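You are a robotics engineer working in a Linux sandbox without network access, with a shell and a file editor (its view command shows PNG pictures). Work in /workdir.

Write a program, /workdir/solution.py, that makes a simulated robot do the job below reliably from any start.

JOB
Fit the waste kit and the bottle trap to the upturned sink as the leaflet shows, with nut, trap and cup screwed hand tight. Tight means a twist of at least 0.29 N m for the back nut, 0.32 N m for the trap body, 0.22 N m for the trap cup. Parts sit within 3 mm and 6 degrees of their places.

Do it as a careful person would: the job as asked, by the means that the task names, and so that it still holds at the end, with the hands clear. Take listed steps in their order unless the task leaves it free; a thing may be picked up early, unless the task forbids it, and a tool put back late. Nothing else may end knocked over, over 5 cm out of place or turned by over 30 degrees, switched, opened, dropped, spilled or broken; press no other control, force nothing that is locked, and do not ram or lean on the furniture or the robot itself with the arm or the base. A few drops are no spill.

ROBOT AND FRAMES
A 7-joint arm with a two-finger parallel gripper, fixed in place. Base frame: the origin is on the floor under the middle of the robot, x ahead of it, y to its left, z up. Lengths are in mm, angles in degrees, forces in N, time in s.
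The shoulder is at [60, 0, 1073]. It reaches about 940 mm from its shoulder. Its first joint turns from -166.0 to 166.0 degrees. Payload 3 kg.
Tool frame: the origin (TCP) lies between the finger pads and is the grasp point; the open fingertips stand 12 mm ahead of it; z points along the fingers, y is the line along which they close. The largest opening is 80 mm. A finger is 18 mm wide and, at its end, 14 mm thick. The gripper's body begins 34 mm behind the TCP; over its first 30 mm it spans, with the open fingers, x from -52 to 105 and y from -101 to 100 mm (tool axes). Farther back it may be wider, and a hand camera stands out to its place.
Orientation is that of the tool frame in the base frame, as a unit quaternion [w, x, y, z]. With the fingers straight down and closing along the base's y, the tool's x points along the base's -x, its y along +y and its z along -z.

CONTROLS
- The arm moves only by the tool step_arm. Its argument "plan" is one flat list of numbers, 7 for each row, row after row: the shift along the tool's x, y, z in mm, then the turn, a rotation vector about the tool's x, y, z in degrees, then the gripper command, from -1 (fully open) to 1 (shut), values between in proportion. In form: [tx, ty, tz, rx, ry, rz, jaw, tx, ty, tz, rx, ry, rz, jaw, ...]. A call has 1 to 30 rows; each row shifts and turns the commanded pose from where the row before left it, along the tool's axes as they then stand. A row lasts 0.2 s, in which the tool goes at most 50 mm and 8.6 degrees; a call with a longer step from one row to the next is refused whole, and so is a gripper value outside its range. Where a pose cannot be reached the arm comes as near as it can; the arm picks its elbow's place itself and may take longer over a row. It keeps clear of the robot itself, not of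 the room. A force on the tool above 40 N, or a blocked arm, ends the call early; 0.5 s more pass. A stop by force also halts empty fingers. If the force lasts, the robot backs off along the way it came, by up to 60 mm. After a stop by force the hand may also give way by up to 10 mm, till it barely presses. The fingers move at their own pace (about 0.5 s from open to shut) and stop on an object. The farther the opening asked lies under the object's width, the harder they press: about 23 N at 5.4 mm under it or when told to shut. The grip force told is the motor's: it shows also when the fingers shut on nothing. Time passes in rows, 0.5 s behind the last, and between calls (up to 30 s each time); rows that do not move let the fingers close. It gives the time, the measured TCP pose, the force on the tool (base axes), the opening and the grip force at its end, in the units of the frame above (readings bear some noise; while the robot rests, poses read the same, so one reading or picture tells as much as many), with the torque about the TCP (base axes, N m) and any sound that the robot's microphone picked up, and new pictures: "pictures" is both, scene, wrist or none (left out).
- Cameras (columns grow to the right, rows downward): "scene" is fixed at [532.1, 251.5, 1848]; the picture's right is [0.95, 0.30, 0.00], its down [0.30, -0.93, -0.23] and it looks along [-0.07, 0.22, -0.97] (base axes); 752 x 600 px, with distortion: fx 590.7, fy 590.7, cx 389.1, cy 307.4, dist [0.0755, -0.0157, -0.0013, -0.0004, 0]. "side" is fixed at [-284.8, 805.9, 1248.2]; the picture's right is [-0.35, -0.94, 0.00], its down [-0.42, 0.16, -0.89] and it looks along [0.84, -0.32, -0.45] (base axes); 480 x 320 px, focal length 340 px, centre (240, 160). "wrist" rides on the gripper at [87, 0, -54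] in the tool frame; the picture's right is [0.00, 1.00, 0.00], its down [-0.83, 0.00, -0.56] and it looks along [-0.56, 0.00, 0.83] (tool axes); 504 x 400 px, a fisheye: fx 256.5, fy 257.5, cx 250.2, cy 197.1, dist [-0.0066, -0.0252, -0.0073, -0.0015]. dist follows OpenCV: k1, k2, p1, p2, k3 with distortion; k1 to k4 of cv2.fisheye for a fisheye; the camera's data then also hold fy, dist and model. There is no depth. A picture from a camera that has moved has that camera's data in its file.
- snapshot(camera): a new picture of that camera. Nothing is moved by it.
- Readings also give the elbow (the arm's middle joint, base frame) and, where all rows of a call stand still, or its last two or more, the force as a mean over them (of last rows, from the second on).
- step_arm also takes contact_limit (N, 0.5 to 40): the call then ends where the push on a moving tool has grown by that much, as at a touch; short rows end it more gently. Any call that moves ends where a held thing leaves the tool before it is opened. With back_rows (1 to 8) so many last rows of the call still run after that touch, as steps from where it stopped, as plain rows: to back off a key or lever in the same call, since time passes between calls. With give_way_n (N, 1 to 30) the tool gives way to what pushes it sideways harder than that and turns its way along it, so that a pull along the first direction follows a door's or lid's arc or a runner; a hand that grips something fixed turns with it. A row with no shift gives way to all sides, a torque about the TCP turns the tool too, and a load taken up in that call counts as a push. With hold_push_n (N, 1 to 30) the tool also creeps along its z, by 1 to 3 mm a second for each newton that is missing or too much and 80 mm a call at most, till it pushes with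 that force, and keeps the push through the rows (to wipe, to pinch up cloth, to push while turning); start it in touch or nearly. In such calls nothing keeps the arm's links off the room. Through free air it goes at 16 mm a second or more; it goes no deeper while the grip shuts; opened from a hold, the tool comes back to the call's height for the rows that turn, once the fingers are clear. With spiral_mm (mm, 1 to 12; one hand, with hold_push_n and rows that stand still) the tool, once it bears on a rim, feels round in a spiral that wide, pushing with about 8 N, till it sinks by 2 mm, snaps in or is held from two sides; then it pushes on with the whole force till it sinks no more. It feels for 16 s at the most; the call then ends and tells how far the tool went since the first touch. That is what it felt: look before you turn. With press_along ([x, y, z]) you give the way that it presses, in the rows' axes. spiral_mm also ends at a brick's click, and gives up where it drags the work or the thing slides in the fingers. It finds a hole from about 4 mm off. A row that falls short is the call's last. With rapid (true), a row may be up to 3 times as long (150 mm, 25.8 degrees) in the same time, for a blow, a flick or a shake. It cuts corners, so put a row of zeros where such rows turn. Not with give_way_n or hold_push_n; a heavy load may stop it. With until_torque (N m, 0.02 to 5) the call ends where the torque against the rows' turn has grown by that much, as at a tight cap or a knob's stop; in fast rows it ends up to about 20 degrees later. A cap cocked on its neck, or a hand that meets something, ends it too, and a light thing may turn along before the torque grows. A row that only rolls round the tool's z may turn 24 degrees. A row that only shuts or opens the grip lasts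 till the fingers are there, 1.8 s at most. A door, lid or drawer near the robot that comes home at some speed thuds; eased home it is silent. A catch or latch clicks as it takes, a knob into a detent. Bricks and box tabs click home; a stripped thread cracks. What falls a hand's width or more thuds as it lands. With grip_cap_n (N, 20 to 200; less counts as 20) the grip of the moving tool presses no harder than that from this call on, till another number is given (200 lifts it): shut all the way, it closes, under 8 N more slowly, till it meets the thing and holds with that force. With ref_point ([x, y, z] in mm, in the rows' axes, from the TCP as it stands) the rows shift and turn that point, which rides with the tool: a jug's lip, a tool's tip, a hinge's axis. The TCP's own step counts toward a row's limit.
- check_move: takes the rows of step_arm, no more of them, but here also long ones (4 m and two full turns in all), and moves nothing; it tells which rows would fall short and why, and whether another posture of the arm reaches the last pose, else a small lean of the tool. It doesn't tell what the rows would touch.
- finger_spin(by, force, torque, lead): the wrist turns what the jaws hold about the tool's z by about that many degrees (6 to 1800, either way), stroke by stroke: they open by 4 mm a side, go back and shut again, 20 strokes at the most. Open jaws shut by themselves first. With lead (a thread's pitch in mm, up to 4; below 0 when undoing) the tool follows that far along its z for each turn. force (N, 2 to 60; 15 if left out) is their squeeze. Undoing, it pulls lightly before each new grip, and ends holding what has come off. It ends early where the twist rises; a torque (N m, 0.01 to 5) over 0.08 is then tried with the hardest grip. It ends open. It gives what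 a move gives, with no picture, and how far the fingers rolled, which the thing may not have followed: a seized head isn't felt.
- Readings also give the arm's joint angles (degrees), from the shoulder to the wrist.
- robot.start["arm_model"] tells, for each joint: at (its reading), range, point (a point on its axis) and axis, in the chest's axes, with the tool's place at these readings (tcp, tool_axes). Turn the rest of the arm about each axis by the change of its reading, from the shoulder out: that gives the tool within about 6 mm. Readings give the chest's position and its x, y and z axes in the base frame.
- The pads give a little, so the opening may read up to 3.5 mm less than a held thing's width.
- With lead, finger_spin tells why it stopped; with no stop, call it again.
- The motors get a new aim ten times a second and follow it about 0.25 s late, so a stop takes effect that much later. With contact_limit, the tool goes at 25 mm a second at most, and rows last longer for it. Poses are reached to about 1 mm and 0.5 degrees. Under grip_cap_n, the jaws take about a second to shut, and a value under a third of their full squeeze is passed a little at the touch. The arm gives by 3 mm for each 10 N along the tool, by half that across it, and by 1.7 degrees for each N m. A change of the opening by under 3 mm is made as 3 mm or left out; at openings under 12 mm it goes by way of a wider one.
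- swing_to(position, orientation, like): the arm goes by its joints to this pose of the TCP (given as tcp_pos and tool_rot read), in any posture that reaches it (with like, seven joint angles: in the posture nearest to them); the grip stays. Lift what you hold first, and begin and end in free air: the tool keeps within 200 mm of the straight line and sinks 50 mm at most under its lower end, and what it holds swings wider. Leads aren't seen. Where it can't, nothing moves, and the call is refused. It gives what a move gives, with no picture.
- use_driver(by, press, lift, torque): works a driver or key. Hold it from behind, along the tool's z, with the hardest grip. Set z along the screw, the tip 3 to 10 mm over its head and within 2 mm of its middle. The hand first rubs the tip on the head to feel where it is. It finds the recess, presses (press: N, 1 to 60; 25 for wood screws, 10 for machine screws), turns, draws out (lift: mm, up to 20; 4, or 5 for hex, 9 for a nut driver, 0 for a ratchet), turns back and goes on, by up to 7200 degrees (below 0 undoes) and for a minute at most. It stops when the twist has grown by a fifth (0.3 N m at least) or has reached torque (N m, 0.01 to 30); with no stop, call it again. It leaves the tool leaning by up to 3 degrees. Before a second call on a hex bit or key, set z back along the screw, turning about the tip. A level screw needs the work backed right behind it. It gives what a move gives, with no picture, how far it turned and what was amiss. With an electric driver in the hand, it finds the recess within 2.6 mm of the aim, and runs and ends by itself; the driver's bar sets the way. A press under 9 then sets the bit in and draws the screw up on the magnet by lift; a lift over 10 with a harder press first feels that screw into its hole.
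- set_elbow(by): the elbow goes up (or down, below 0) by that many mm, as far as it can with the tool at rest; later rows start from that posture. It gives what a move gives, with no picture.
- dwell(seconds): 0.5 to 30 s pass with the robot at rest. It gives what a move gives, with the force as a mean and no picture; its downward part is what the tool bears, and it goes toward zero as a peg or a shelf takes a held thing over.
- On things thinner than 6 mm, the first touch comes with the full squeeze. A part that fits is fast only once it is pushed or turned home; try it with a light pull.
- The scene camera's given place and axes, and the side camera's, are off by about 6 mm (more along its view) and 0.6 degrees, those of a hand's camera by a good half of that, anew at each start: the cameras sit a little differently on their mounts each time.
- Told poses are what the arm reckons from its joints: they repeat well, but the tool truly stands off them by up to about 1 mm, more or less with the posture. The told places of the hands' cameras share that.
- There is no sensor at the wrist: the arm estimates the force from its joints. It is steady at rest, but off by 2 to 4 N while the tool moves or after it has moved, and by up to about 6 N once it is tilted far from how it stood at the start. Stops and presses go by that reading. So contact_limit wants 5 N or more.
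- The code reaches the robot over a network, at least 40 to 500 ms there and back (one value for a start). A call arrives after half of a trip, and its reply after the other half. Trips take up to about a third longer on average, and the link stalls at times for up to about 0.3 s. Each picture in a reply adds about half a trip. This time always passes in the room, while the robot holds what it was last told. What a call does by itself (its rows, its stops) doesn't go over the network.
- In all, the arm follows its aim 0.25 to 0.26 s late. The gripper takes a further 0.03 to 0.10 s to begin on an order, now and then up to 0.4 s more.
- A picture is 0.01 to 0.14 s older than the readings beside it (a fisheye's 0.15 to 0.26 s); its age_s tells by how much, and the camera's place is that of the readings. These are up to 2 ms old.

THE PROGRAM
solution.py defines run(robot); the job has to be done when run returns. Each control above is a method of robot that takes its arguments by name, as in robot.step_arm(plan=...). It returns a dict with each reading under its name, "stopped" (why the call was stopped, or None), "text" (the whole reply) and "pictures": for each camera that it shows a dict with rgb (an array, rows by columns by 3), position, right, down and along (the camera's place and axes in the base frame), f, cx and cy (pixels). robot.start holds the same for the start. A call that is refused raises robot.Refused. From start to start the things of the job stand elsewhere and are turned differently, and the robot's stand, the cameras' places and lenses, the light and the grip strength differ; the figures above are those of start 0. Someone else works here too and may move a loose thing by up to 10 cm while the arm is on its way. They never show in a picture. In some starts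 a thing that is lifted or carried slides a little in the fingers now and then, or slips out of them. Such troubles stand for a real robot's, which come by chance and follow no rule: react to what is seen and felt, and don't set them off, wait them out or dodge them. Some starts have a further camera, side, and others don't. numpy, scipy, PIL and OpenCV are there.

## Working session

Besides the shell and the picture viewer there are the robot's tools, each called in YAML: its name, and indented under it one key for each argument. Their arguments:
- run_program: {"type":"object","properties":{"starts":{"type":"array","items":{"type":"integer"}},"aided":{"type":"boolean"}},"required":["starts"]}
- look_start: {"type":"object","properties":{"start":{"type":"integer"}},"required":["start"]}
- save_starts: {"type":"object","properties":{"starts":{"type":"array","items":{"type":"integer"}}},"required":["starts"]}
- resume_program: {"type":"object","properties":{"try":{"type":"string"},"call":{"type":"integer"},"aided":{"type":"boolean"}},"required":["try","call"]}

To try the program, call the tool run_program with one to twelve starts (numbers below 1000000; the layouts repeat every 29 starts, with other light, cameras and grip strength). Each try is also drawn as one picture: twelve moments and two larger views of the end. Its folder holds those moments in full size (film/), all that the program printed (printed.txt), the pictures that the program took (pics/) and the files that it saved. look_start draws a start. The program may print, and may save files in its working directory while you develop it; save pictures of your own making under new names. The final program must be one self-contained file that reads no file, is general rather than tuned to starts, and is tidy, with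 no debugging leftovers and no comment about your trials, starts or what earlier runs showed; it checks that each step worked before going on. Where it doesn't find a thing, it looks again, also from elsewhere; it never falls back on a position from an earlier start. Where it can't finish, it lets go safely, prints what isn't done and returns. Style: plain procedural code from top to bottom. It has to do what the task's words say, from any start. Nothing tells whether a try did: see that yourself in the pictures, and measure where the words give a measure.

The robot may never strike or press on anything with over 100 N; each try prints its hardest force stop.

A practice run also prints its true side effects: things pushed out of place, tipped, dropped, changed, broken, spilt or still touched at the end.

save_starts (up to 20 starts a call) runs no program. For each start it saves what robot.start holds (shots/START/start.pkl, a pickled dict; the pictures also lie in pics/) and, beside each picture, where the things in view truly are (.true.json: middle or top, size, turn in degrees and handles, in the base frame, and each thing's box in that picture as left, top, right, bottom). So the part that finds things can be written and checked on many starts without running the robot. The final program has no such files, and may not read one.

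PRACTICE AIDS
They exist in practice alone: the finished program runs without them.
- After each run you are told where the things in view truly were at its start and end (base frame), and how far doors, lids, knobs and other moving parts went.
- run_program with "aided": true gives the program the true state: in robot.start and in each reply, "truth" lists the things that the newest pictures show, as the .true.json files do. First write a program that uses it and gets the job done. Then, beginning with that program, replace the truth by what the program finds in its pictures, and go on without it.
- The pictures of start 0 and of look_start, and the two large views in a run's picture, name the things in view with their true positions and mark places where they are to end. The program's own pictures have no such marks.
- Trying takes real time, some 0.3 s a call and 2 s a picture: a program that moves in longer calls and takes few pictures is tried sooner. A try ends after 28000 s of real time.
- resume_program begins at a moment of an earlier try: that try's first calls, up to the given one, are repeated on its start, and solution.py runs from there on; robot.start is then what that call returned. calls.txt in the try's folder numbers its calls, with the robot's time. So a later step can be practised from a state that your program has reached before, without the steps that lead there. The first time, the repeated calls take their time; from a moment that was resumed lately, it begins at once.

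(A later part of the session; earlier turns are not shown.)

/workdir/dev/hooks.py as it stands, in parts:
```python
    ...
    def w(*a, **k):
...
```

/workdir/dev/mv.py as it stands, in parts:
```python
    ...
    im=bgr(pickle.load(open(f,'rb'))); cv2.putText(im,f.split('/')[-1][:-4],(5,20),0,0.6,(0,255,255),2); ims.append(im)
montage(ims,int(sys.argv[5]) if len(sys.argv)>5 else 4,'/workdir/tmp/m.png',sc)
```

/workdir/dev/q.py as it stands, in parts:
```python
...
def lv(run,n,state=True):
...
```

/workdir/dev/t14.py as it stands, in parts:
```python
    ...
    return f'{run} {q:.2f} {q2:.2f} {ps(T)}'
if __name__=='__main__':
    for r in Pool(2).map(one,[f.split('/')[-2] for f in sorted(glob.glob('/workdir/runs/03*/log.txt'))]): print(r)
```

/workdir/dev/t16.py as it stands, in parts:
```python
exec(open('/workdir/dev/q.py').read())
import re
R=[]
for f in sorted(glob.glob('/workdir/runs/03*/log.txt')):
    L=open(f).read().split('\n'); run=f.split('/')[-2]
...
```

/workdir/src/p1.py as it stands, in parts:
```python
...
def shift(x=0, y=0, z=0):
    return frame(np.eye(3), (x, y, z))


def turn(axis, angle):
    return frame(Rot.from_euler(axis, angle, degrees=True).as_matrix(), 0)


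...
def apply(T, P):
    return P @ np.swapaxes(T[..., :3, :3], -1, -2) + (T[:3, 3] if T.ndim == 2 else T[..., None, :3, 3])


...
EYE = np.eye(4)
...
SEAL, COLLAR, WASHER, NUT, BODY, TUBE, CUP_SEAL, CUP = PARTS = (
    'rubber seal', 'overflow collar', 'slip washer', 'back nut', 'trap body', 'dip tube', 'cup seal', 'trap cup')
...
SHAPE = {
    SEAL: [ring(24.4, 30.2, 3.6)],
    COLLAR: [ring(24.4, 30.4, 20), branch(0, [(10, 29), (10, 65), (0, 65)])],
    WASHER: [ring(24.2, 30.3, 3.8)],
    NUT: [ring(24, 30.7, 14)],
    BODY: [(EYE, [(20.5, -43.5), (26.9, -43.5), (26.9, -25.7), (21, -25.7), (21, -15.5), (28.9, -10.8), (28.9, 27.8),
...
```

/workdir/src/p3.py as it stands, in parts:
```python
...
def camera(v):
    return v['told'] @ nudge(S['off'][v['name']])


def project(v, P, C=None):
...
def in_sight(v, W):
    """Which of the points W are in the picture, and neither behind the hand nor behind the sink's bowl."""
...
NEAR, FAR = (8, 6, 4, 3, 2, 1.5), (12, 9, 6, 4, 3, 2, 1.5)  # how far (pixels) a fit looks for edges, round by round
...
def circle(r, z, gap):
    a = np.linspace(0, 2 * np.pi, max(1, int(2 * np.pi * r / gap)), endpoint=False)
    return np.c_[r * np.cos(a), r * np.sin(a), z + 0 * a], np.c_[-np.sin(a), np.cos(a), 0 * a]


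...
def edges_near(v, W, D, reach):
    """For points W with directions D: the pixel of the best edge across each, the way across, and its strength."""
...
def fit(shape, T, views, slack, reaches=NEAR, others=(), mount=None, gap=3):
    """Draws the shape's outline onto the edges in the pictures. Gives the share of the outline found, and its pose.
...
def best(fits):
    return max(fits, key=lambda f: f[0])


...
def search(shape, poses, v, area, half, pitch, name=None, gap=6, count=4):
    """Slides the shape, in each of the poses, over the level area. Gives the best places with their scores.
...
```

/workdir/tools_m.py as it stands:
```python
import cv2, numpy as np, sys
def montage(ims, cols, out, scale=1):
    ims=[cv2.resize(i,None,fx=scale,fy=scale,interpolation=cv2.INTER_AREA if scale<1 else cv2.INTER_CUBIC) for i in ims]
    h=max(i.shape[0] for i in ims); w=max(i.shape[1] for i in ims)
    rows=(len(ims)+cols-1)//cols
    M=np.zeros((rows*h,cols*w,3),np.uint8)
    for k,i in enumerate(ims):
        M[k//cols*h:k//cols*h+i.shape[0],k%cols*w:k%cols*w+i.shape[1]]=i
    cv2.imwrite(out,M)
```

run_program:
  starts: [159,160,161,162,163,164,165,166]
  aided: true

```text
start 159: the program ran to its end; ended at 836 s after 257 calls; force stops 0; side effects: none; picture: runs/034_start159/film.png
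truly, at the start (base frame, mm): rubber seal middle [219.0, 587.0, 762.0], turned -45.0 degrees; overflow collar middle [195.0, 738.0, 762.0], turned 126.0 degrees; slip washer middle [290.0, 658.0, 762.0], turned -45.0 degrees; dip tube middle [822.0, 261.0, 789.0], turned -112.0 degrees; cup seal middle [580.0, 227.0, 762.0], turned -45.0 degrees; back nut middle [69.0, 714.0, 757.0], turned 37.0 degrees; trap body middle [776.0, 160.0, 775.0], turned 159.0 degrees; trap cup middle [609.0, 89.0, 777.0], turned -61.0 degrees
truly, at the end (base frame, mm): rubber seal middle [459.0, 474.0, 861.0], turned 16.0 degrees; overflow collar middle [388.0, 704.0, 762.0], turned 7.0 degrees; slip washer middle [290.0, 658.0, 762.0], turned -45.0 degrees; dip tube middle [822.0, 261.0, 789.0], turned -112.0 degrees; cup seal middle [580.0, 227.0, 762.0], turned -45.0 degrees; back nut middle [69.0, 714.0, 757.0], turned 37.0 degrees; trap body middle [776.0, 160.0, 775.0], turned 159.0 degrees; trap cup middle [609.0, 89.0, 777.0], turned -61.0 degrees
overflow collar: injected drop
overflow collar: the overflow collar cannot be grasped where it lies
overflow collar: the overflow collar cannot be grasped where it lies
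Stopped: the overflow collar could not be fitted. Not fitted: overflow collar, slip washer, back nut, trap body, dip tube, cup seal, trap cup

start 160: the program ran to its end; ended at 1628 s after 550 calls; force stops 0; side effects: none; picture: runs/034_start160/film.png
truly, at the start (base frame, mm): rubber seal middle [290.0, 516.0, 762.0], turned -45.0 degrees; overflow collar middle [286.0, 699.0, 762.0], turned 51.0 degrees; slip washer middle [360.0, 587.0, 762.0], turned -45.0 degrees; dip tube middle [855.0, 148.0, 789.0], turned 120.0 degrees; cup seal middle [650.0, 156.0, 762.0], turned -45.0 degrees; back nut middle [127.0, 608.0, 759.0], turned 36.0 degrees; trap body middle [760.0, 234.0, 780.0], turned 30.0 degrees; trap cup middle [748.0, 58.0, 777.0], turned -29.0 degrees; upturned sink middle [533.0, 401.0, 835.0], turned -45.0 degrees
truly, at the end (base frame, mm): rubber seal middle [529.0, 403.0, 861.0], turned -166.0 degrees; overflow collar middle [542.0, 389.0, 873.0], turned -45.0 degrees; slip washer middle [530.0, 403.0, 885.0], turned -141.0 degrees; dip tube middle [529.0, 402.0, 974.0], turned 92.0 degrees; cup seal middle [529.0, 402.0, 980.0], turned 4.0 degrees; back nut middle [529.0, 402.0, 894.0], turned 39.0 degrees; trap body middle [540.0, 391.0, 946.0], turned -46.0 degrees; trap cup middle [529.0, 402.0, 1007.0], turned 94.0 degrees
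slip washer: injected drop
back nut: injected drop
cup seal: injected drop
cup seal: the cup seal cannot be grasped where it lies

start 161: the program ran to its end; ended at 1314 s after 442 calls; force stops 0; side effects: none; picture: runs/034_start161/film.png
truly, at the start (base frame, mm): rubber seal middle [184.0, 622.0, 762.0], turned -45.0 degrees; overflow collar middle [31.0, 641.0, 762.0], turned -71.0 degrees; slip washer middle [255.0, 693.0, 762.0], turned -45.0 degrees; dip tube middle [378.0, 305.0, 789.0], turned 53.0 degrees; cup seal middle [544.0, 262.0, 762.0], turned -45.0 degrees; back nut middle [250.0, 422.0, 759.0], turned -117.0 degrees; trap body middle [784.0, 201.0, 772.0], turned -18.0 degrees; trap cup middle [632.0, 317.0, 777.0], turned 77.0 degrees
truly, at the end (base frame, mm): rubber seal middle [426.0, 509.0, 861.0], turned 9.0 degrees; overflow collar middle [439.0, 496.0, 873.0], turned -45.0 degrees; slip washer middle [425.0, 509.0, 885.0], turned 146.0 degrees; dip tube middle [425.0, 509.0, 975.0], turned 112.0 degrees; cup seal middle [425.0, 508.0, 980.0], turned 15.0 degrees; back nut middle [425.0, 509.0, 894.0], turned -65.0 degrees; trap body middle [437.0, 498.0, 947.0], turned -42.0 degrees; trap cup middle [624.0, 580.0, 765.0], turned 103.0 degrees; sink leaflet middle [716.0, 684.0, 873.0], turned -52.0 degrees; upturned sink middle [427.0, 507.0, 835.0], turned -45.0 degrees; sink kit board middle [403.0, 488.0, 750.0], turned -45.0 degrees
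rubber seal: injected drop
slip washer: injected drop
trap cup: injected drop
trap cup: the trap cup cannot be grasped where it lies
trap cup: the trap cup cannot be grasped where it lies
Stopped: the trap cup could not be fitted. Not fitted: trap cup

start 162: the program ran to its end; ended at 1027 s after 410 calls; force stops 0; side effects: none; picture: runs/034_start162/film.png
truly, at the start (base frame, mm): rubber seal middle [254.0, 552.0, 762.0], turned -45.0 degrees; overflow collar middle [192.0, 765.0, 761.0], turned 111.0 degrees; slip washer middle [325.0, 622.0, 762.0], turned -45.0 degrees; dip tube middle [660.0, 130.0, 789.0], turned 99.0 degrees; cup seal middle [615.0, 191.0, 762.0], turned -45.0 degrees; back nut middle [229.0, 461.0, 759.0], turned 151.0 degrees; trap body middle [711.0, 37.0, 776.0], turned -24.0 degrees; trap cup middle [435.0, 255.0, 777.0], turned -170.0 degrees
truly, at the end (base frame, mm): rubber seal middle [496.0, 439.0, 861.0], turned -95.0 degrees; overflow collar middle [463.0, 545.0, 863.0], turned -15.0 degrees; slip washer middle [496.0, 439.0, 865.0], turned -165.0 degrees; dip tube middle [660.0, 130.0, 789.0], turned 99.0 degrees; cup seal middle [615.0, 191.0, 762.0], turned -45.0 degrees; back nut middle [229.0, 461.0, 759.0], turned 151.0 degrees; trap body middle [711.0, 37.0, 776.0], turned -24.0 degrees; trap cup middle [435.0, 255.0, 777.0], turned -170.0 degrees; upturned sink middle [497.0, 436.0, 835.0], turned -45.0 degrees; sink kit board middle [474.0, 417.0, 750.0], turned -45.0 degrees; sink leaflet middle [745.0, 607.0, 873.0], turned -33.0 degrees
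rubber seal: injected drop
overflow collar: injected drop
Stopped: the slip washer could not be fitted. Not fitted: slip washer, back nut, trap body, dip tube, cup seal, trap cup

start 163: the program ran to its end; ended at 1836 s after 655 calls; force stops 0; side effects: none; picture: runs/034_start163/film.png
truly, at the start (base frame, mm): rubber seal middle [290.0, 445.0, 762.0], turned -45.0 degrees; overflow collar middle [289.0, 588.0, 762.0], turned -135.0 degrees; slip washer middle [361.0, 516.0, 762.0], turned -45.0 degrees; dip tube middle [713.0, 122.0, 789.0], turned -72.0 degrees; cup seal middle [651.0, 85.0, 762.0], turned -45.0 degrees; back nut middle [137.0, 574.0, 756.0], turned 67.0 degrees; trap body middle [784.0, 201.0, 780.0], turned -168.0 degrees; trap cup middle [750.0, -44.0, 777.0], turned -119.0 degrees; upturned sink middle [533.0, 330.0, 835.0], turned -45.0 degrees; sink kit board middle [509.0, 311.0, 750.0], turned -45.0 degrees
truly, at the end (base frame, mm): rubber seal middle [389.0, 459.0, 783.0], turned -138.0 degrees; overflow collar middle [282.0, 623.0, 762.0], turned -45.0 degrees; slip washer middle [394.0, 594.0, 754.0], turned -22.0 degrees; dip tube middle [713.0, 122.0, 789.0], turned -72.0 degrees; cup seal middle [651.0, 85.0, 762.0], turned -45.0 degrees; back nut middle [137.0, 574.0, 756.0], turned 67.0 degrees; trap body middle [784.0, 201.0, 780.0], turned -168.0 degrees; trap cup middle [750.0, -44.0, 777.0], turned -119.0 degrees; sink leaflet middle [661.0, 654.0, 873.0], turned -36.0 degrees
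rubber seal: injected drop
rubber seal: the rubber seal is no longer where it was
rubber seal: the rubber seal is not to be found
rubber seal: the rubber seal cannot be grasped where it lies
Stopped: the rubber seal could not be fitted. Not fitted: rubber seal, overflow collar, slip washer, back nut, trap body, dip tube, cup seal, trap cup

start 164: the program ran to its end; ended at 2445 s after 472 calls; force stops 0; side effects: none; picture: runs/034_start164/film.png
truly, at the start (base frame, mm): rubber seal middle [219.0, 658.0, 762.0], turned -45.0 degrees; overflow collar middle [144.0, 807.0, 762.0], turned -44.0 degrees; slip washer middle [290.0, 728.0, 762.0], turned -45.0 degrees; dip tube middle [791.0, 316.0, 789.0], turned -126.0 degrees; cup seal middle [580.0, 297.0, 762.0], turned -45.0 degrees; back nut middle [259.0, 489.0, 759.0], turned -157.0 degrees; trap body middle [675.0, 383.0, 780.0], turned 57.0 degrees; trap cup middle [713.0, 156.0, 774.0], turned 23.0 degrees; upturned sink middle [462.0, 542.0, 835.0], turned -45.0 degrees; sink kit board middle [438.0, 523.0, 750.0], turned -45.0 degrees
truly, at the end (base frame, mm): rubber seal middle [457.0, 542.0, 861.0], turned -133.0 degrees; overflow collar middle [470.0, 529.0, 873.0], turned -46.0 degrees; slip washer middle [458.0, 542.0, 885.0], turned 113.0 degrees; dip tube middle [791.0, 316.0, 789.0], turned -126.0 degrees; cup seal middle [580.0, 297.0, 762.0], turned -45.0 degrees; back nut middle [458.0, 541.0, 894.0], turned 31.0 degrees; trap body middle [675.0, 382.0, 780.0], turned 57.0 degrees; trap cup middle [714.0, 155.0, 773.0], turned 22.0 degrees; upturned sink middle [460.0, 539.0, 835.0], turned -45.0 degrees; sink kit board middle [438.0, 523.0, 750.0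], turned -45.0 degrees; sink leaflet middle [657.0, 720.0, 873.0], turned -51.0 degrees
rubber seal: injected drop
overflow collar: stopped in row 4: the held thing left the tool; the commanded pose is now the measured one
back nut: injected drop
back nut: stopped in row 7: the held thing left the tool; the commanded pose is now the measured one
back nut: the back nut does not take on its thread
back nut: the back nut does not take on its thread
back nut: the back nut does not take on its thread
back nut: the back nut does not take on its thread
back nut: the back nut does not take on its thread
back nut: the back nut does not take on its thread
Stopped: the back nut could not be fitted. Not fitted: back nut, trap body, dip tube, cup seal, trap cup

start 165: the program ran to its end; ended at 2260 s after 785 calls; force stops 0; side effects: none; picture: runs/034_start165/film.png
truly, at the start (base frame, mm): rubber seal middle [255.0, 622.0, 762.0], turned -45.0 degrees; overflow collar middle [199.0, 804.0, 762.0], turned -44.0 degrees; slip washer middle [325.0, 693.0, 762.0], turned -45.0 degrees; dip tube middle [677.0, 148.0, 789.0], turned -96.0 degrees; cup seal middle [615.0, 262.0, 762.0], turned -45.0 degrees; back nut middle [146.0, 682.0, 759.0], turned -127.0 degrees; trap body middle [505.0, 247.0, 779.0], turned 105.0 degrees; trap cup middle [770.0, 166.0, 777.0], turned 135.0 degrees; upturned sink middle [497.0, 507.0, 835.0], turned -45.0 degrees; sink kit board middle [474.0, 488.0, 750.0], turned -45.0 degrees
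truly, at the end (base frame, mm): rubber seal middle [493.0, 504.0, 861.0], turned 17.0 degrees; overflow collar middle [506.0, 492.0, 873.0], turned -45.0 degrees; slip washer middle [492.0, 504.0, 885.0], turned 37.0 degrees; dip tube middle [493.0, 504.0, 974.0], turned 27.0 degrees; cup seal middle [523.0, 477.0, 946.0], turned 43.0 degrees; back nut middle [493.0, 505.0, 894.0], turned -68.0 degrees; trap body middle [504.0, 494.0, 946.0], turned -43.0 degrees; trap cup middle [771.0, 165.0, 777.0], turned 136.0 degrees
slip washer: injected drop
slip washer: the fingers have not met the slip washer
slip washer: the slip washer has slid in the fingers
slip washer: the slip washer cannot be grasped where it lies
back nut: the back nut is no longer where it was
back nut: injected drop
trap body: injected drop
trap body: stopped in row 6: the held thing left the tool; the commanded pose is now the measured one
cup seal: stopped in row 30: the held thing left the tool; the commanded pose is now the measured one
cup seal: the cup seal is not to be found
cup seal: the cup seal is not to be found
Stopped: the cup seal could not be fitted. Not fitted: cup seal, trap cup

start 166: the program ran to its end; ended at 2386 s after 403 calls; force stops 0; side effects: none; picture: runs/034_start166/film.png
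truly, at the start (base frame, mm): rubber seal middle [78.0, 587.0, 762.0], turned -45.0 degrees; overflow collar middle [58.0, 822.0, 762.0], turned -6.0 degrees; slip washer middle [148.0, 658.0, 762.0], turned -45.0 degrees; dip tube middle [513.0, 204.0, 789.0], turned -158.0 degrees; cup seal middle [438.0, 226.0, 762.0], turned -45.0 degrees; back nut middle [-69.0, 688.0, 759.0], turned -174.0 degrees; trap body middle [662.0, 308.0, 779.0], turned -51.0 degrees; trap cup middle [465.0, 90.0, 777.0], turned 35.0 degrees
truly, at the end (base frame, mm): rubber seal middle [319.0, 472.0, 861.0], turned -141.0 degrees; overflow collar middle [330.0, 459.0, 873.0], turned -45.0 degrees; slip washer middle [318.0, 472.0, 885.0], turned 60.0 degrees; dip tube middle [513.0, 204.0, 789.0], turned -158.0 degrees; cup seal middle [438.0, 226.0, 762.0], turned -45.0 degrees; back nut middle [319.0, 471.0, 894.0], turned -141.0 degrees; trap body middle [667.0, 313.0, 778.0], turned -56.0 degrees; trap cup middle [465.0, 90.0, 777.0], turned 35.0 degrees; upturned sink middle [321.0, 470.0, 835.0], turned -45.0 degrees; sink kit board middle [297.0, 453.0, 750.0], turned -45.0 degrees; sink leaflet middle [608.0, 671.0, 873.0], turned -55.0 degrees
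overflow collar: injected drop
back nut: injected drop
back nut: the back nut does not take on its thread
back nut: the back nut does not take on its thread
back nut: the back nut does not take on its thread
back nut: the back nut does not take on its thread
back nut: the back nut does not take on its thread
back nut: the back nut does not take on its thread
back nut: the back nut does not take on its thread
Stopped: the back nut could not be fitted. Not fitted: back nut, trap body, dip tube, cup seal, trap cup
```

```bash
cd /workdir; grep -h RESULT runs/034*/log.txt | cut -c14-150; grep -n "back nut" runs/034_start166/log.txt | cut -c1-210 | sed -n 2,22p
```

```text
 RESULT FAIL overflow collar [-213.  112.  -90.] t180 [-213.  112.  -90.] t180 the overflow collar cannot be grasped where it lies
RESULT ok slip washer [-215.   42.  -93.] t170
RESULT ok back nut [-70.  26.   9.] t3
RESULT ok cup seal [ 92. -14.  25.] t51
RESULT ok rubber seal [-35.  19.  26.] t56
RESULT ok slip washer [-99.  27.   4.] t0
 RESULT FAIL trap cup [ 90. 191. -87.] t0 [ 90. 191. -87.] t0 the trap cup cannot be grasped where it lies
RESULT ok rubber seal [-212.  -33.  -91.] t167
RESULT ok overflow collar [-98.  52.  11.] t3
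 RESULT FAIL rubber seal [-190.  -10.  -69.] t90 [-190.  -10.  -69.] t90 the rubber seal cannot be grasped where it lies
RESULT ok rubber seal [-228.  -33.  -91.] t167
RESULT ok slip washer [-209.   -3.  -92.] t5
RESULT ok back nut [-108.   10.    9.] t0
RESULT ok trap body [277. -18. -72.] t86
 RESULT FAIL cup seal [277. -18. -72.] t86 [41.  1. 94.] t89 the cup seal is not to be found
RESULT ok overflow collar [-49.  42.  11.] t2
6:    98 c36    locate back nut q0.82 [-69.3 687.7 758.7] h-45.5 l0.0 err [-0.3 -0.3 -0.3] y-174.0 t0 v13
32:   303 c111   locate back nut q0.79 [-69.2 687.7 758.8] h-45.5 l0.0 err [-0.2 -0.3 -0.2] y-174.0 t0 v39
61:   477 c186   plan back nut tilt0 lean0 m48 room1.9 z7 v61
64:   513 c198    DROP back nut r141
68:   534 c207   inspect back nut q0.22 None TRUE [169.0, 638.0, 765.0] y-29.0 t169 v66
69:   578 c220   locate back nut q0.74 [169.1 637.5 764.2] h-45.5 l12.3 err [ 0.1 -0.5 -0.8] y-29.0 t169 v71
74:   636 c242   plan back nut tilt45 lean34 m53 room3.2 z10 -> [-260.  120.] up lean45 v79
81:   687 c263   locate back nut q0.69 [199.  721.8 759. ] h-45.5 l0.0 err [-0.  -0.2 -0. ] y-29.0 t180 v84
82:   687 c263   plan back nut tilt0 lean0 m40 room2.0 z7 v84
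89:   766 c278   spin ('back nut', 800, 0.35) False ['fingers rolled: 800.0'] [ 0.3  0.1 53.3] w76.4 j[ 44.  13.  17. 130.  -7.  38.  14.] v88
90:   817 c279   spin ('back nut', 800, 0.35) False ['fingers rolled: 800.0'] [ 1.6 -0.4 56.3] w76.2 j[ 48.  12.  14. 129.  -6.  39.  93.] v88
91:   876 c280   spin ('back nut', 800, 0.35) False ['fingers rolled: 800.0'] [ 2.  -0.8 57.2] w76.2 j[ 34.  14.  28. 129. -12.  39.  -2.] v88
92:   927 c281   spin ('back nut', 800, 0.35) False ['fingers rolled: 800.0'] [ 1.4 -1.5 59.8] w76.0 j[ 43.  13.  19. 129.  -9.  41.  76.] v88
95:   946 c291   inspect back nut q0.62 [-0.1 -0.6 42.8] h-0.0 l2.1 TRUE [318.0, 472.0, 894.0] y-19.0 t180 v91
97:   956 c296    come_down ('back nut', np.float64(49.78407989017103), np.float64(-45.17594903973969), 80) left 0.0 [-0.1  0.2 50. ] h-0.4 l180.0 v91
98:  1007 c297    spin ('back nut', 800, 0.35) False ['fingers rolled: 800.0'] [-0.1  0.7 49.2] w76.7 j[ 38.  14.  23. 130.  -8.  37.  12.] v91
99:  1058 c298    spin ('back nut', 800, 0.35) False ['fingers rolled: 800.0'] [ 0.1 -0.4 50.1] w76.4 j[ 46.  13.  15. 130.  -5.  37.  91.] v91
100:  1117 c299    spin ('back nut', 800, 0.35) False ['fingers rolled: 800.0'] [ 0.   0.1 51.4] w76.4 j[ 33.  14.  28. 130. -10.  38.  -5.] v91
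101:  1168 c300    spin ('back nut', 800, 0.35) False ['fingers rolled: 800.0'] [-0.4  0.2 53.3] w76.4 j[ 43.  13.  18. 130.  -6.  38.  73.] v91
102:  1168 c300   !! mend back nut: RuntimeError the back nut does not take on its thread q 0.62 w 76.4 v91
105:  1188 c310   inspect back nut q0.66 [-0.4 -0.  42.4] h-0.0 l1.2 TRUE [318.0, 472.0, 894.0] y26.0 t180 v94
```

```bash
cd /workdir && grep -n -A22 "DROP overflow" runs/034_start162/log.txt | cut -c1-190
```

```text
59:   555 c200    DROP overflow collar r124
60-   555 c200   !! travel : RuntimeError injected drop q 0.76 w 0.0 v64
61-   558 c202   recover  v64
62-   580 c211    find_stack s0.79 [495.4 438.8 852. ] h-45.3 l0.0 TRUE [497.0, 436.0, 835.0] y-45.0 t0 v67
63-   580 c211   inspect overflow collar q0.5 [ 1.1  0.4 22.2] h-0.4 l2.1 TRUE [463.0, 545.0, 863.0] y-15.0 t3 v67
64-   580 c211  install === overflow collar DONE cpu 71 v67
65-   580 c211  RESULT ok overflow collar [-98.  52.  11.] t3
66-   580 c211   plan slip washer tilt0 lean0 m43 room2.6 z7 v67
67-   600 c217    creep left 0.0  v68
68-   604 c220    check_grip s0.80 w6.8 [-0.3 26.6  6.6] h90.2 l178.9 err [ 0.1  0.1 -0.4] y-48.0 t2 v69
69-   616 c223   check_grip s0.86 w6.5 [-1.6 26.8 10.2] h90.0 l179.0 err [-0.8  1.6 -1.2] y-166.0 t1 v70
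70-   616 c223   find_stack s0.6 [495.1 439.3 852. ] h-45.3 l0.0 TRUE [497.0, 436.0, 835.0] y-45.0 t0 v70
71-   619 c225   check_grip s0.82 w6.5 [-1.4 27.1 10.3] h90.0 l179.2 err [-0.4  2.  -1.3] y-166.0 t1 v71
72-   625 c229   let_go [14.7 22.7 81. ] F[-0.3, -2.3, 1.1] v71
73-   626 c230   rise [14.9 22.6 97.1] v71
74-   647 c239    find_stack s0.72 [495.3 438.7 852. ] h-45.3 l0.0 TRUE [497.0, 436.0, 835.0] y-45.0 t0 v74
75-   647 c239   inspect slip washer q0.55 [-0.   4.3 19.5] h3.6 l28.3 TRUE [496.0, 439.0, 865.0] y-165.0 t0 v74
76-   662 c245     creep left 0.0  v74
77-   662 c245    come_down ('slip washer', 45, np.float64(70.70104220007153), 76) left 0.0 [ 0.  1. 45.] h-64.0 l179.7 v74
78-   668 c249    rise [  3.6 -11.5  97.7] v74
79-   679 c253     creep left 0.0  v74
80-   679 c253    come_down ('slip washer', np.float64(48.0), np.float64(160.70104220007153), 50.4) left 0.0 [-0.1 -0.2 48.5] h25.9 l179.7 v74
81-   681 c254    rise [ 0.1 -0.2 96.8] v74
```

```bash
cd /workdir && sed -n 82,89p runs/034_start166/log.txt | cut -c1-170; cat > tmp/v1.py <<'E'
exec(open('/workdir/dev/q.py').read())
ims=[]
for n in (38,39,62,63,83,84,85,86):
    v=lv('034_start166',n); c=np.array(v['truth'][NUT]['centre'],float)
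    x,y=(project(v,c)).astype(int); h=int(256*50/norm(c-camera(v)[:3,3]))
    im=cv2.resize(v['rgb'][max(0,y-h):y+h,max(0,x-h):x+h,::-1],(300,300),interpolation=cv2.INTER_CUBIC); cv2.putText(im,f"v{n} t{v['truth'][NUT]['tilt']}",(5,18),0,0.55,(0,255,255),2); ims.append(im)
cv2.imwrite('/workdir/tmp/m.png',np.vstack([np.hstack(ims[:4]),np.hstack(ims[4:])]))
E
python tmp/v1.py
```

```text
   687 c263   plan back nut tilt0 lean0 m40 room2.0 z7 v84
   697 c268    creep left 0.0  v85
   701 c271    check_grip s0.66 w60.5 [0.1 0.4 6.7] h29.7 l179.6 err [ 0.3 -0.8  0.2] y-29.0 t180 v86
   708 c273   check_grip s0.64 w60.5 [0.2 0.3 6.8] h29.7 l179.5 err [0.4 0.1 0.2] y-59.0 t180 v87
   708 c273   find_stack s0.7 [317.3 474.  851.9] h-46.1 l0.0 TRUE [320.0, 472.0, 835.0] y-45.0 t0 v87
   711 c275   check_grip s0.64 w60.5 [0.2 0.1 6.9] h29.7 l179.2 err [ 0.2 -0.1 -0.4] y-60.0 t180 v88
   716 c277   creep left 0.0 part [ 0.2  0.  45.2] h-30.1 l0.2 v88
   766 c278   spin ('back nut', 800, 0.35) False ['fingers rolled: 800.0'] [ 0.3  0.1 53.3] w76.4 j[ 44.  13.  17. 130.  -7.  38.  14.] v88
```

View /workdir/tmp/m.png

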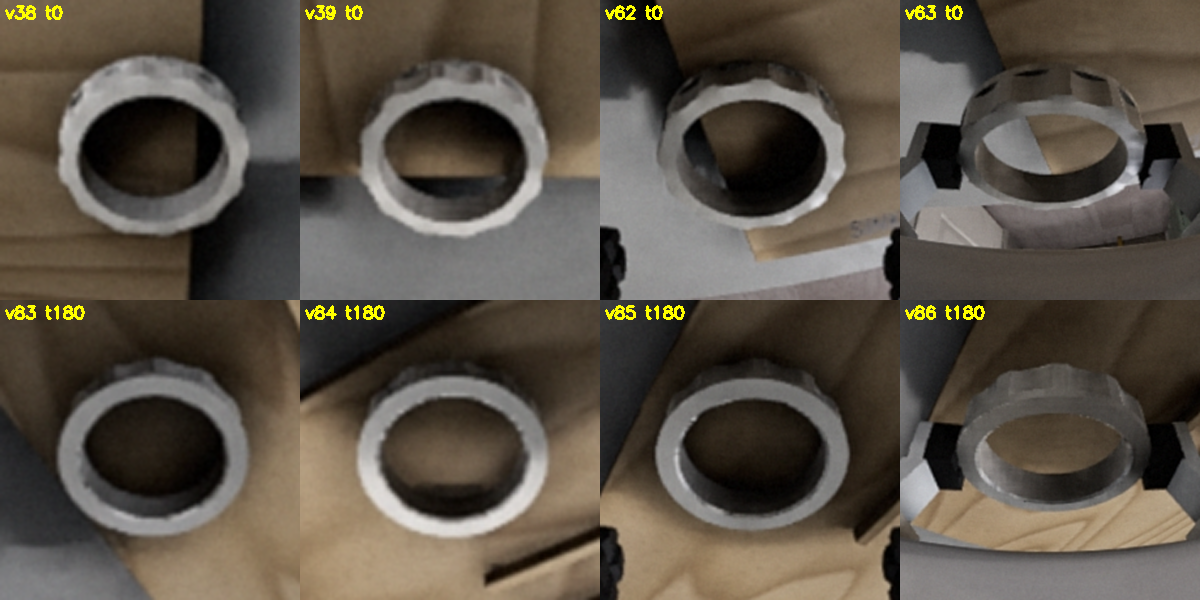

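```bash
cd /workdir && cat > dev/t17.py <<'E'
exec(open('/workdir/dev/q.py').read())
import re
def flutes(T,views,ks=(12,),r=30.4):
    total=np.zeros(len(ks),complex); n=0
    for v in views:
        P,D=circle(r,7*np.sign(apply(inv(T),camera(v)[:3,3])[2]),1.5)
        W=apply(T,P); goal,across,strength=edges_near(v,W,D@T[:3,:3].T,2)
        uv=project(v,W); scale=((project(v,apply(T,P*[1+1/r,1+1/r,1]))-uv)*across).sum(1)
        off=((goal-uv)*across).sum(1)/scale; w=np.clip(strength/30,0,1)*in_sight(v,W)
        a=np.arctan2(P[:,1],P[:,0]); off=off-np.average(off,weights=w)
        total+=[(w*off*np.exp(1j*k*a)).sum() for k in ks]; n+=w.sum()
    return 2*np.abs(total)/n
if __name__=='__main__':
  R=[]
  for f in sorted(glob.glob('/workdir/runs/03*/log.txt')):
    run=f.split('/')[-2]; k=0
    for l in open(f):
        m=re.search(r'locate back nut q([\d.]+) \[([^\]]*)\] h(\S+) l(\S+) err \[([^\]]*)\].* t(\d+) v(\d+)$',l)
        if m and norm([float(x) for x in m.group(5).split()])<5:
            t=int(m.group(6)); k+=1
            if t<5 and k>2: continue
            n=int(m.group(7)); views=[lv(run,n-1),lv(run,n)]
            T=shift(*[float(x) for x in m.group(2).split()])
            T=best(fit(SHAPE[NUT],T@j,views,(1,1,1,10,10,10),FAR) for j in [EYE]+[turn(a,b) for a in 'xy' for b in (-15,15)])[1]
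            R.append((t,run,n,flutes(T,views,(10,11,12,13,14,16))))
  up=np.array([x[3] for x in R if x[0]<90]); dn=np.array([x[3] for x in R if x[0]>90])
  print(len(up),np.percentile(up,[0,5,50,100],axis=0)); print(len(dn),np.percentile(dn,[0,50,100],axis=0))
E
OMP_NUM_THREADS=1 python dev/t17.py
```

```text
56 [[0.01 0.01 0.29 0.02 0.01 0.  ]
 [0.03 0.02 0.47 0.03 0.03 0.01]
 [0.09 0.08 0.6  0.08 0.07 0.04]
 [0.32 0.25 0.72 0.24 0.19 0.17]]
12 [[0.   0.01 0.01 0.   0.   0.01]
 [0.02 0.03 0.03 0.02 0.03 0.03]
 [0.04 0.06 0.08 0.04 0.08 0.05]]
```

```bash
cd /workdir && cat > tmp/v1.py <<'E'
exec(open('/workdir/dev/q.py').read())
import re
ims=[]
for name in (COLLAR,WASHER,TUBE):
  for want in (0,1):
    got=0
    for f in sorted(glob.glob('/workdir/runs/03*/log.txt'))[::-1]:
        run=f.split('/')[-2]; L=open(f).read().split('\n')
        for i,l in enumerate(L):
            m=re.search(r'check_grip.* t(\d+) v(\d+)$',l); p=re.search(r' plan (.*?) tilt(\d+)',L[i-2]) if m else None
            if p and p.group(1)==name and int(p.group(2))<25 and (int(m.group(1))>160 if want else int(m.group(1))<20) and got<2:
                n=int(m.group(2))-1; v=lv(run,n)
                if name not in v['truth']: continue
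                c=np.array(v['truth'][name]['centre'],float)
                x,y=(project(v,c)).astype(int); h=int(256*55/norm(c-camera(v)[:3,3]))
                im=cv2.resize(v['rgb'][max(0,y-h):y+h,max(0,x-h):x+h,::-1],(300,300),interpolation=cv2.INTER_CUBIC); cv2.putText(im,f"{run[-3:]} v{n} t{v['truth'][name]['tilt']}",(5,18),0,0.55,(0,255,255),2); ims.append(im); got+=1
    ims+=[np.zeros((300,300,3),np.uint8)]*(2-got)
cv2.imwrite('/workdir/tmp/m.png',np.vstack([np.hstack(ims[i:i+4]) for i in (0,4,8)]))
E
python tmp/v1.py; grep -h "inspect" runs/0[23]*/log.txt | grep -E " t1[5-8][0-9] " | grep -v None | awk '{print $4,$5}' | sort | uniq -c
```

```text
     11 back nut
      3 dip tube
      4 rubber seal
      1 slip washer
```

View /workdir/tmp/m.png

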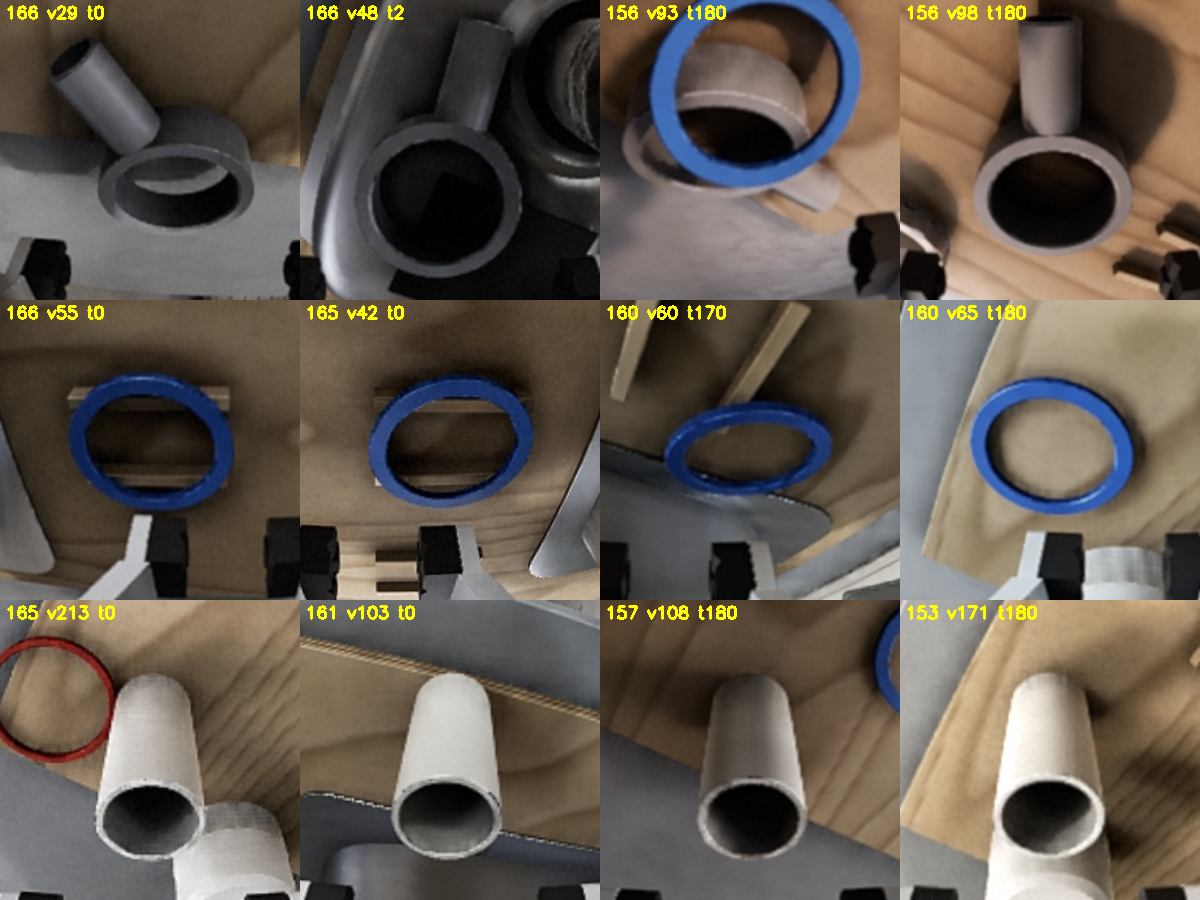

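```bash
cd /workdir && for f in $(grep -l "inspect dip tube.* t1[78][0-9] " runs/0[23]*/log.txt); do echo $f; grep -B6 "inspect dip tube.* t1[78][0-9] " $f | grep "creep\|press\|inspect" | cut -c1-150; done; grep -B6 "inspect dip tube" runs/032_start145/log.txt | grep "creep\|press\|inspect" | cut -c1-150; for f in $(ls -d runs/0[23]*_start* | head -70); do s=${f##*start}; m=$((s%29)); if [ $m = 8 -o $m = 22 ]; then echo $f $(grep "inspect dip tube" $f/log.txt 2>/dev/null| tail -1 | sed 's/.*TRUE//'); fi; done
```

```text
runs/022_start109/log.txt
  1148 c411   creep left 0.0 part [  0.2  -0.3 130. ] h120.1 l0.1 v114
  1172 c423   inspect dip tube q0.67 [  0.2  -0.6 122.5] h-0.0 l0.3 TRUE [564.0, 508.0, 974.0] y-117.0 t180 v117
runs/022_start95/log.txt
   910 c285   creep left 0.0 part [ -0.1  -0.6 129.6] h120.2 l0.2 v79
   930 c295   inspect dip tube q0.65 [  0.5   0.2 122.7] h-0.0 l0.4 TRUE [528.0, 402.0, 975.0] y110.0 t180 v82
runs/031_start138/log.txt
   921 c305   creep left 0.0 part [ -0.1   0.2 130.5] h120.0 l0.4 v93
   924 c306   press (20,) {} part [  0.2   0.2 122.2] h120.0 l0.1 F[-4.3, -3.7, 19.6] w32.0 [] v93
   944 c317   inspect dip tube q0.71 [  0.3   0.2 122.9] h-0.0 l0.2 TRUE [565.0, 509.0, 975.0] y-106.0 t180 v96
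   867 c268   creep left 0.0 part [ -0.    0.2 129.7] h60.1 l0.1 v77
   870 c269   press (20,) {} part [ -0.3   0.4 121.2] h60.1 l0.3 F[-4.3, -2.4, 19.5] w31.9 [] v77
   891 c280   inspect dip tube q0.6 [  0.4   0.  122.8] h-0.0 l0.3 TRUE [494.0, 577.0, 975.0] y62.0 t0 v80
runs/022_start109 [564.0, 508.0, 974.0] y-117.0 t180 v117
runs/022_start95 [528.0, 402.0, 975.0] y110.0 t180 v82
runs/031_start138 [565.0, 509.0, 975.0] y-106.0 t180 v96
runs/033_start153
```

```bash
cd /workdir && ls && cat mk.sh && wc -l src/*
```

```text
dev
mk.sh
pics
runs
shots
solution.py
src
start0
sub.py
tmp
tools_m.py
#!/bin/sh
cd /workdir
cat src/p1.py src/p2.py src/p3.py src/p4.py src/p5.py src/p6.py > solution.py
[ "$1" = final ] || cat dev/hooks.py >> solution.py
[ -n "$2" ] && cat $2 >> solution.py
python -m pyflakes solution.py 2>/dev/null | grep -v redefinition; python -c "compile(open('solution.py').read(),'s','exec')"; wc -l solution.py
  122 src/p1.py
  213 src/p2.py
  275 src/p3.py
  224 src/p4.py
  118 src/p5.py
  450 src/p6.py
 1402 total
```

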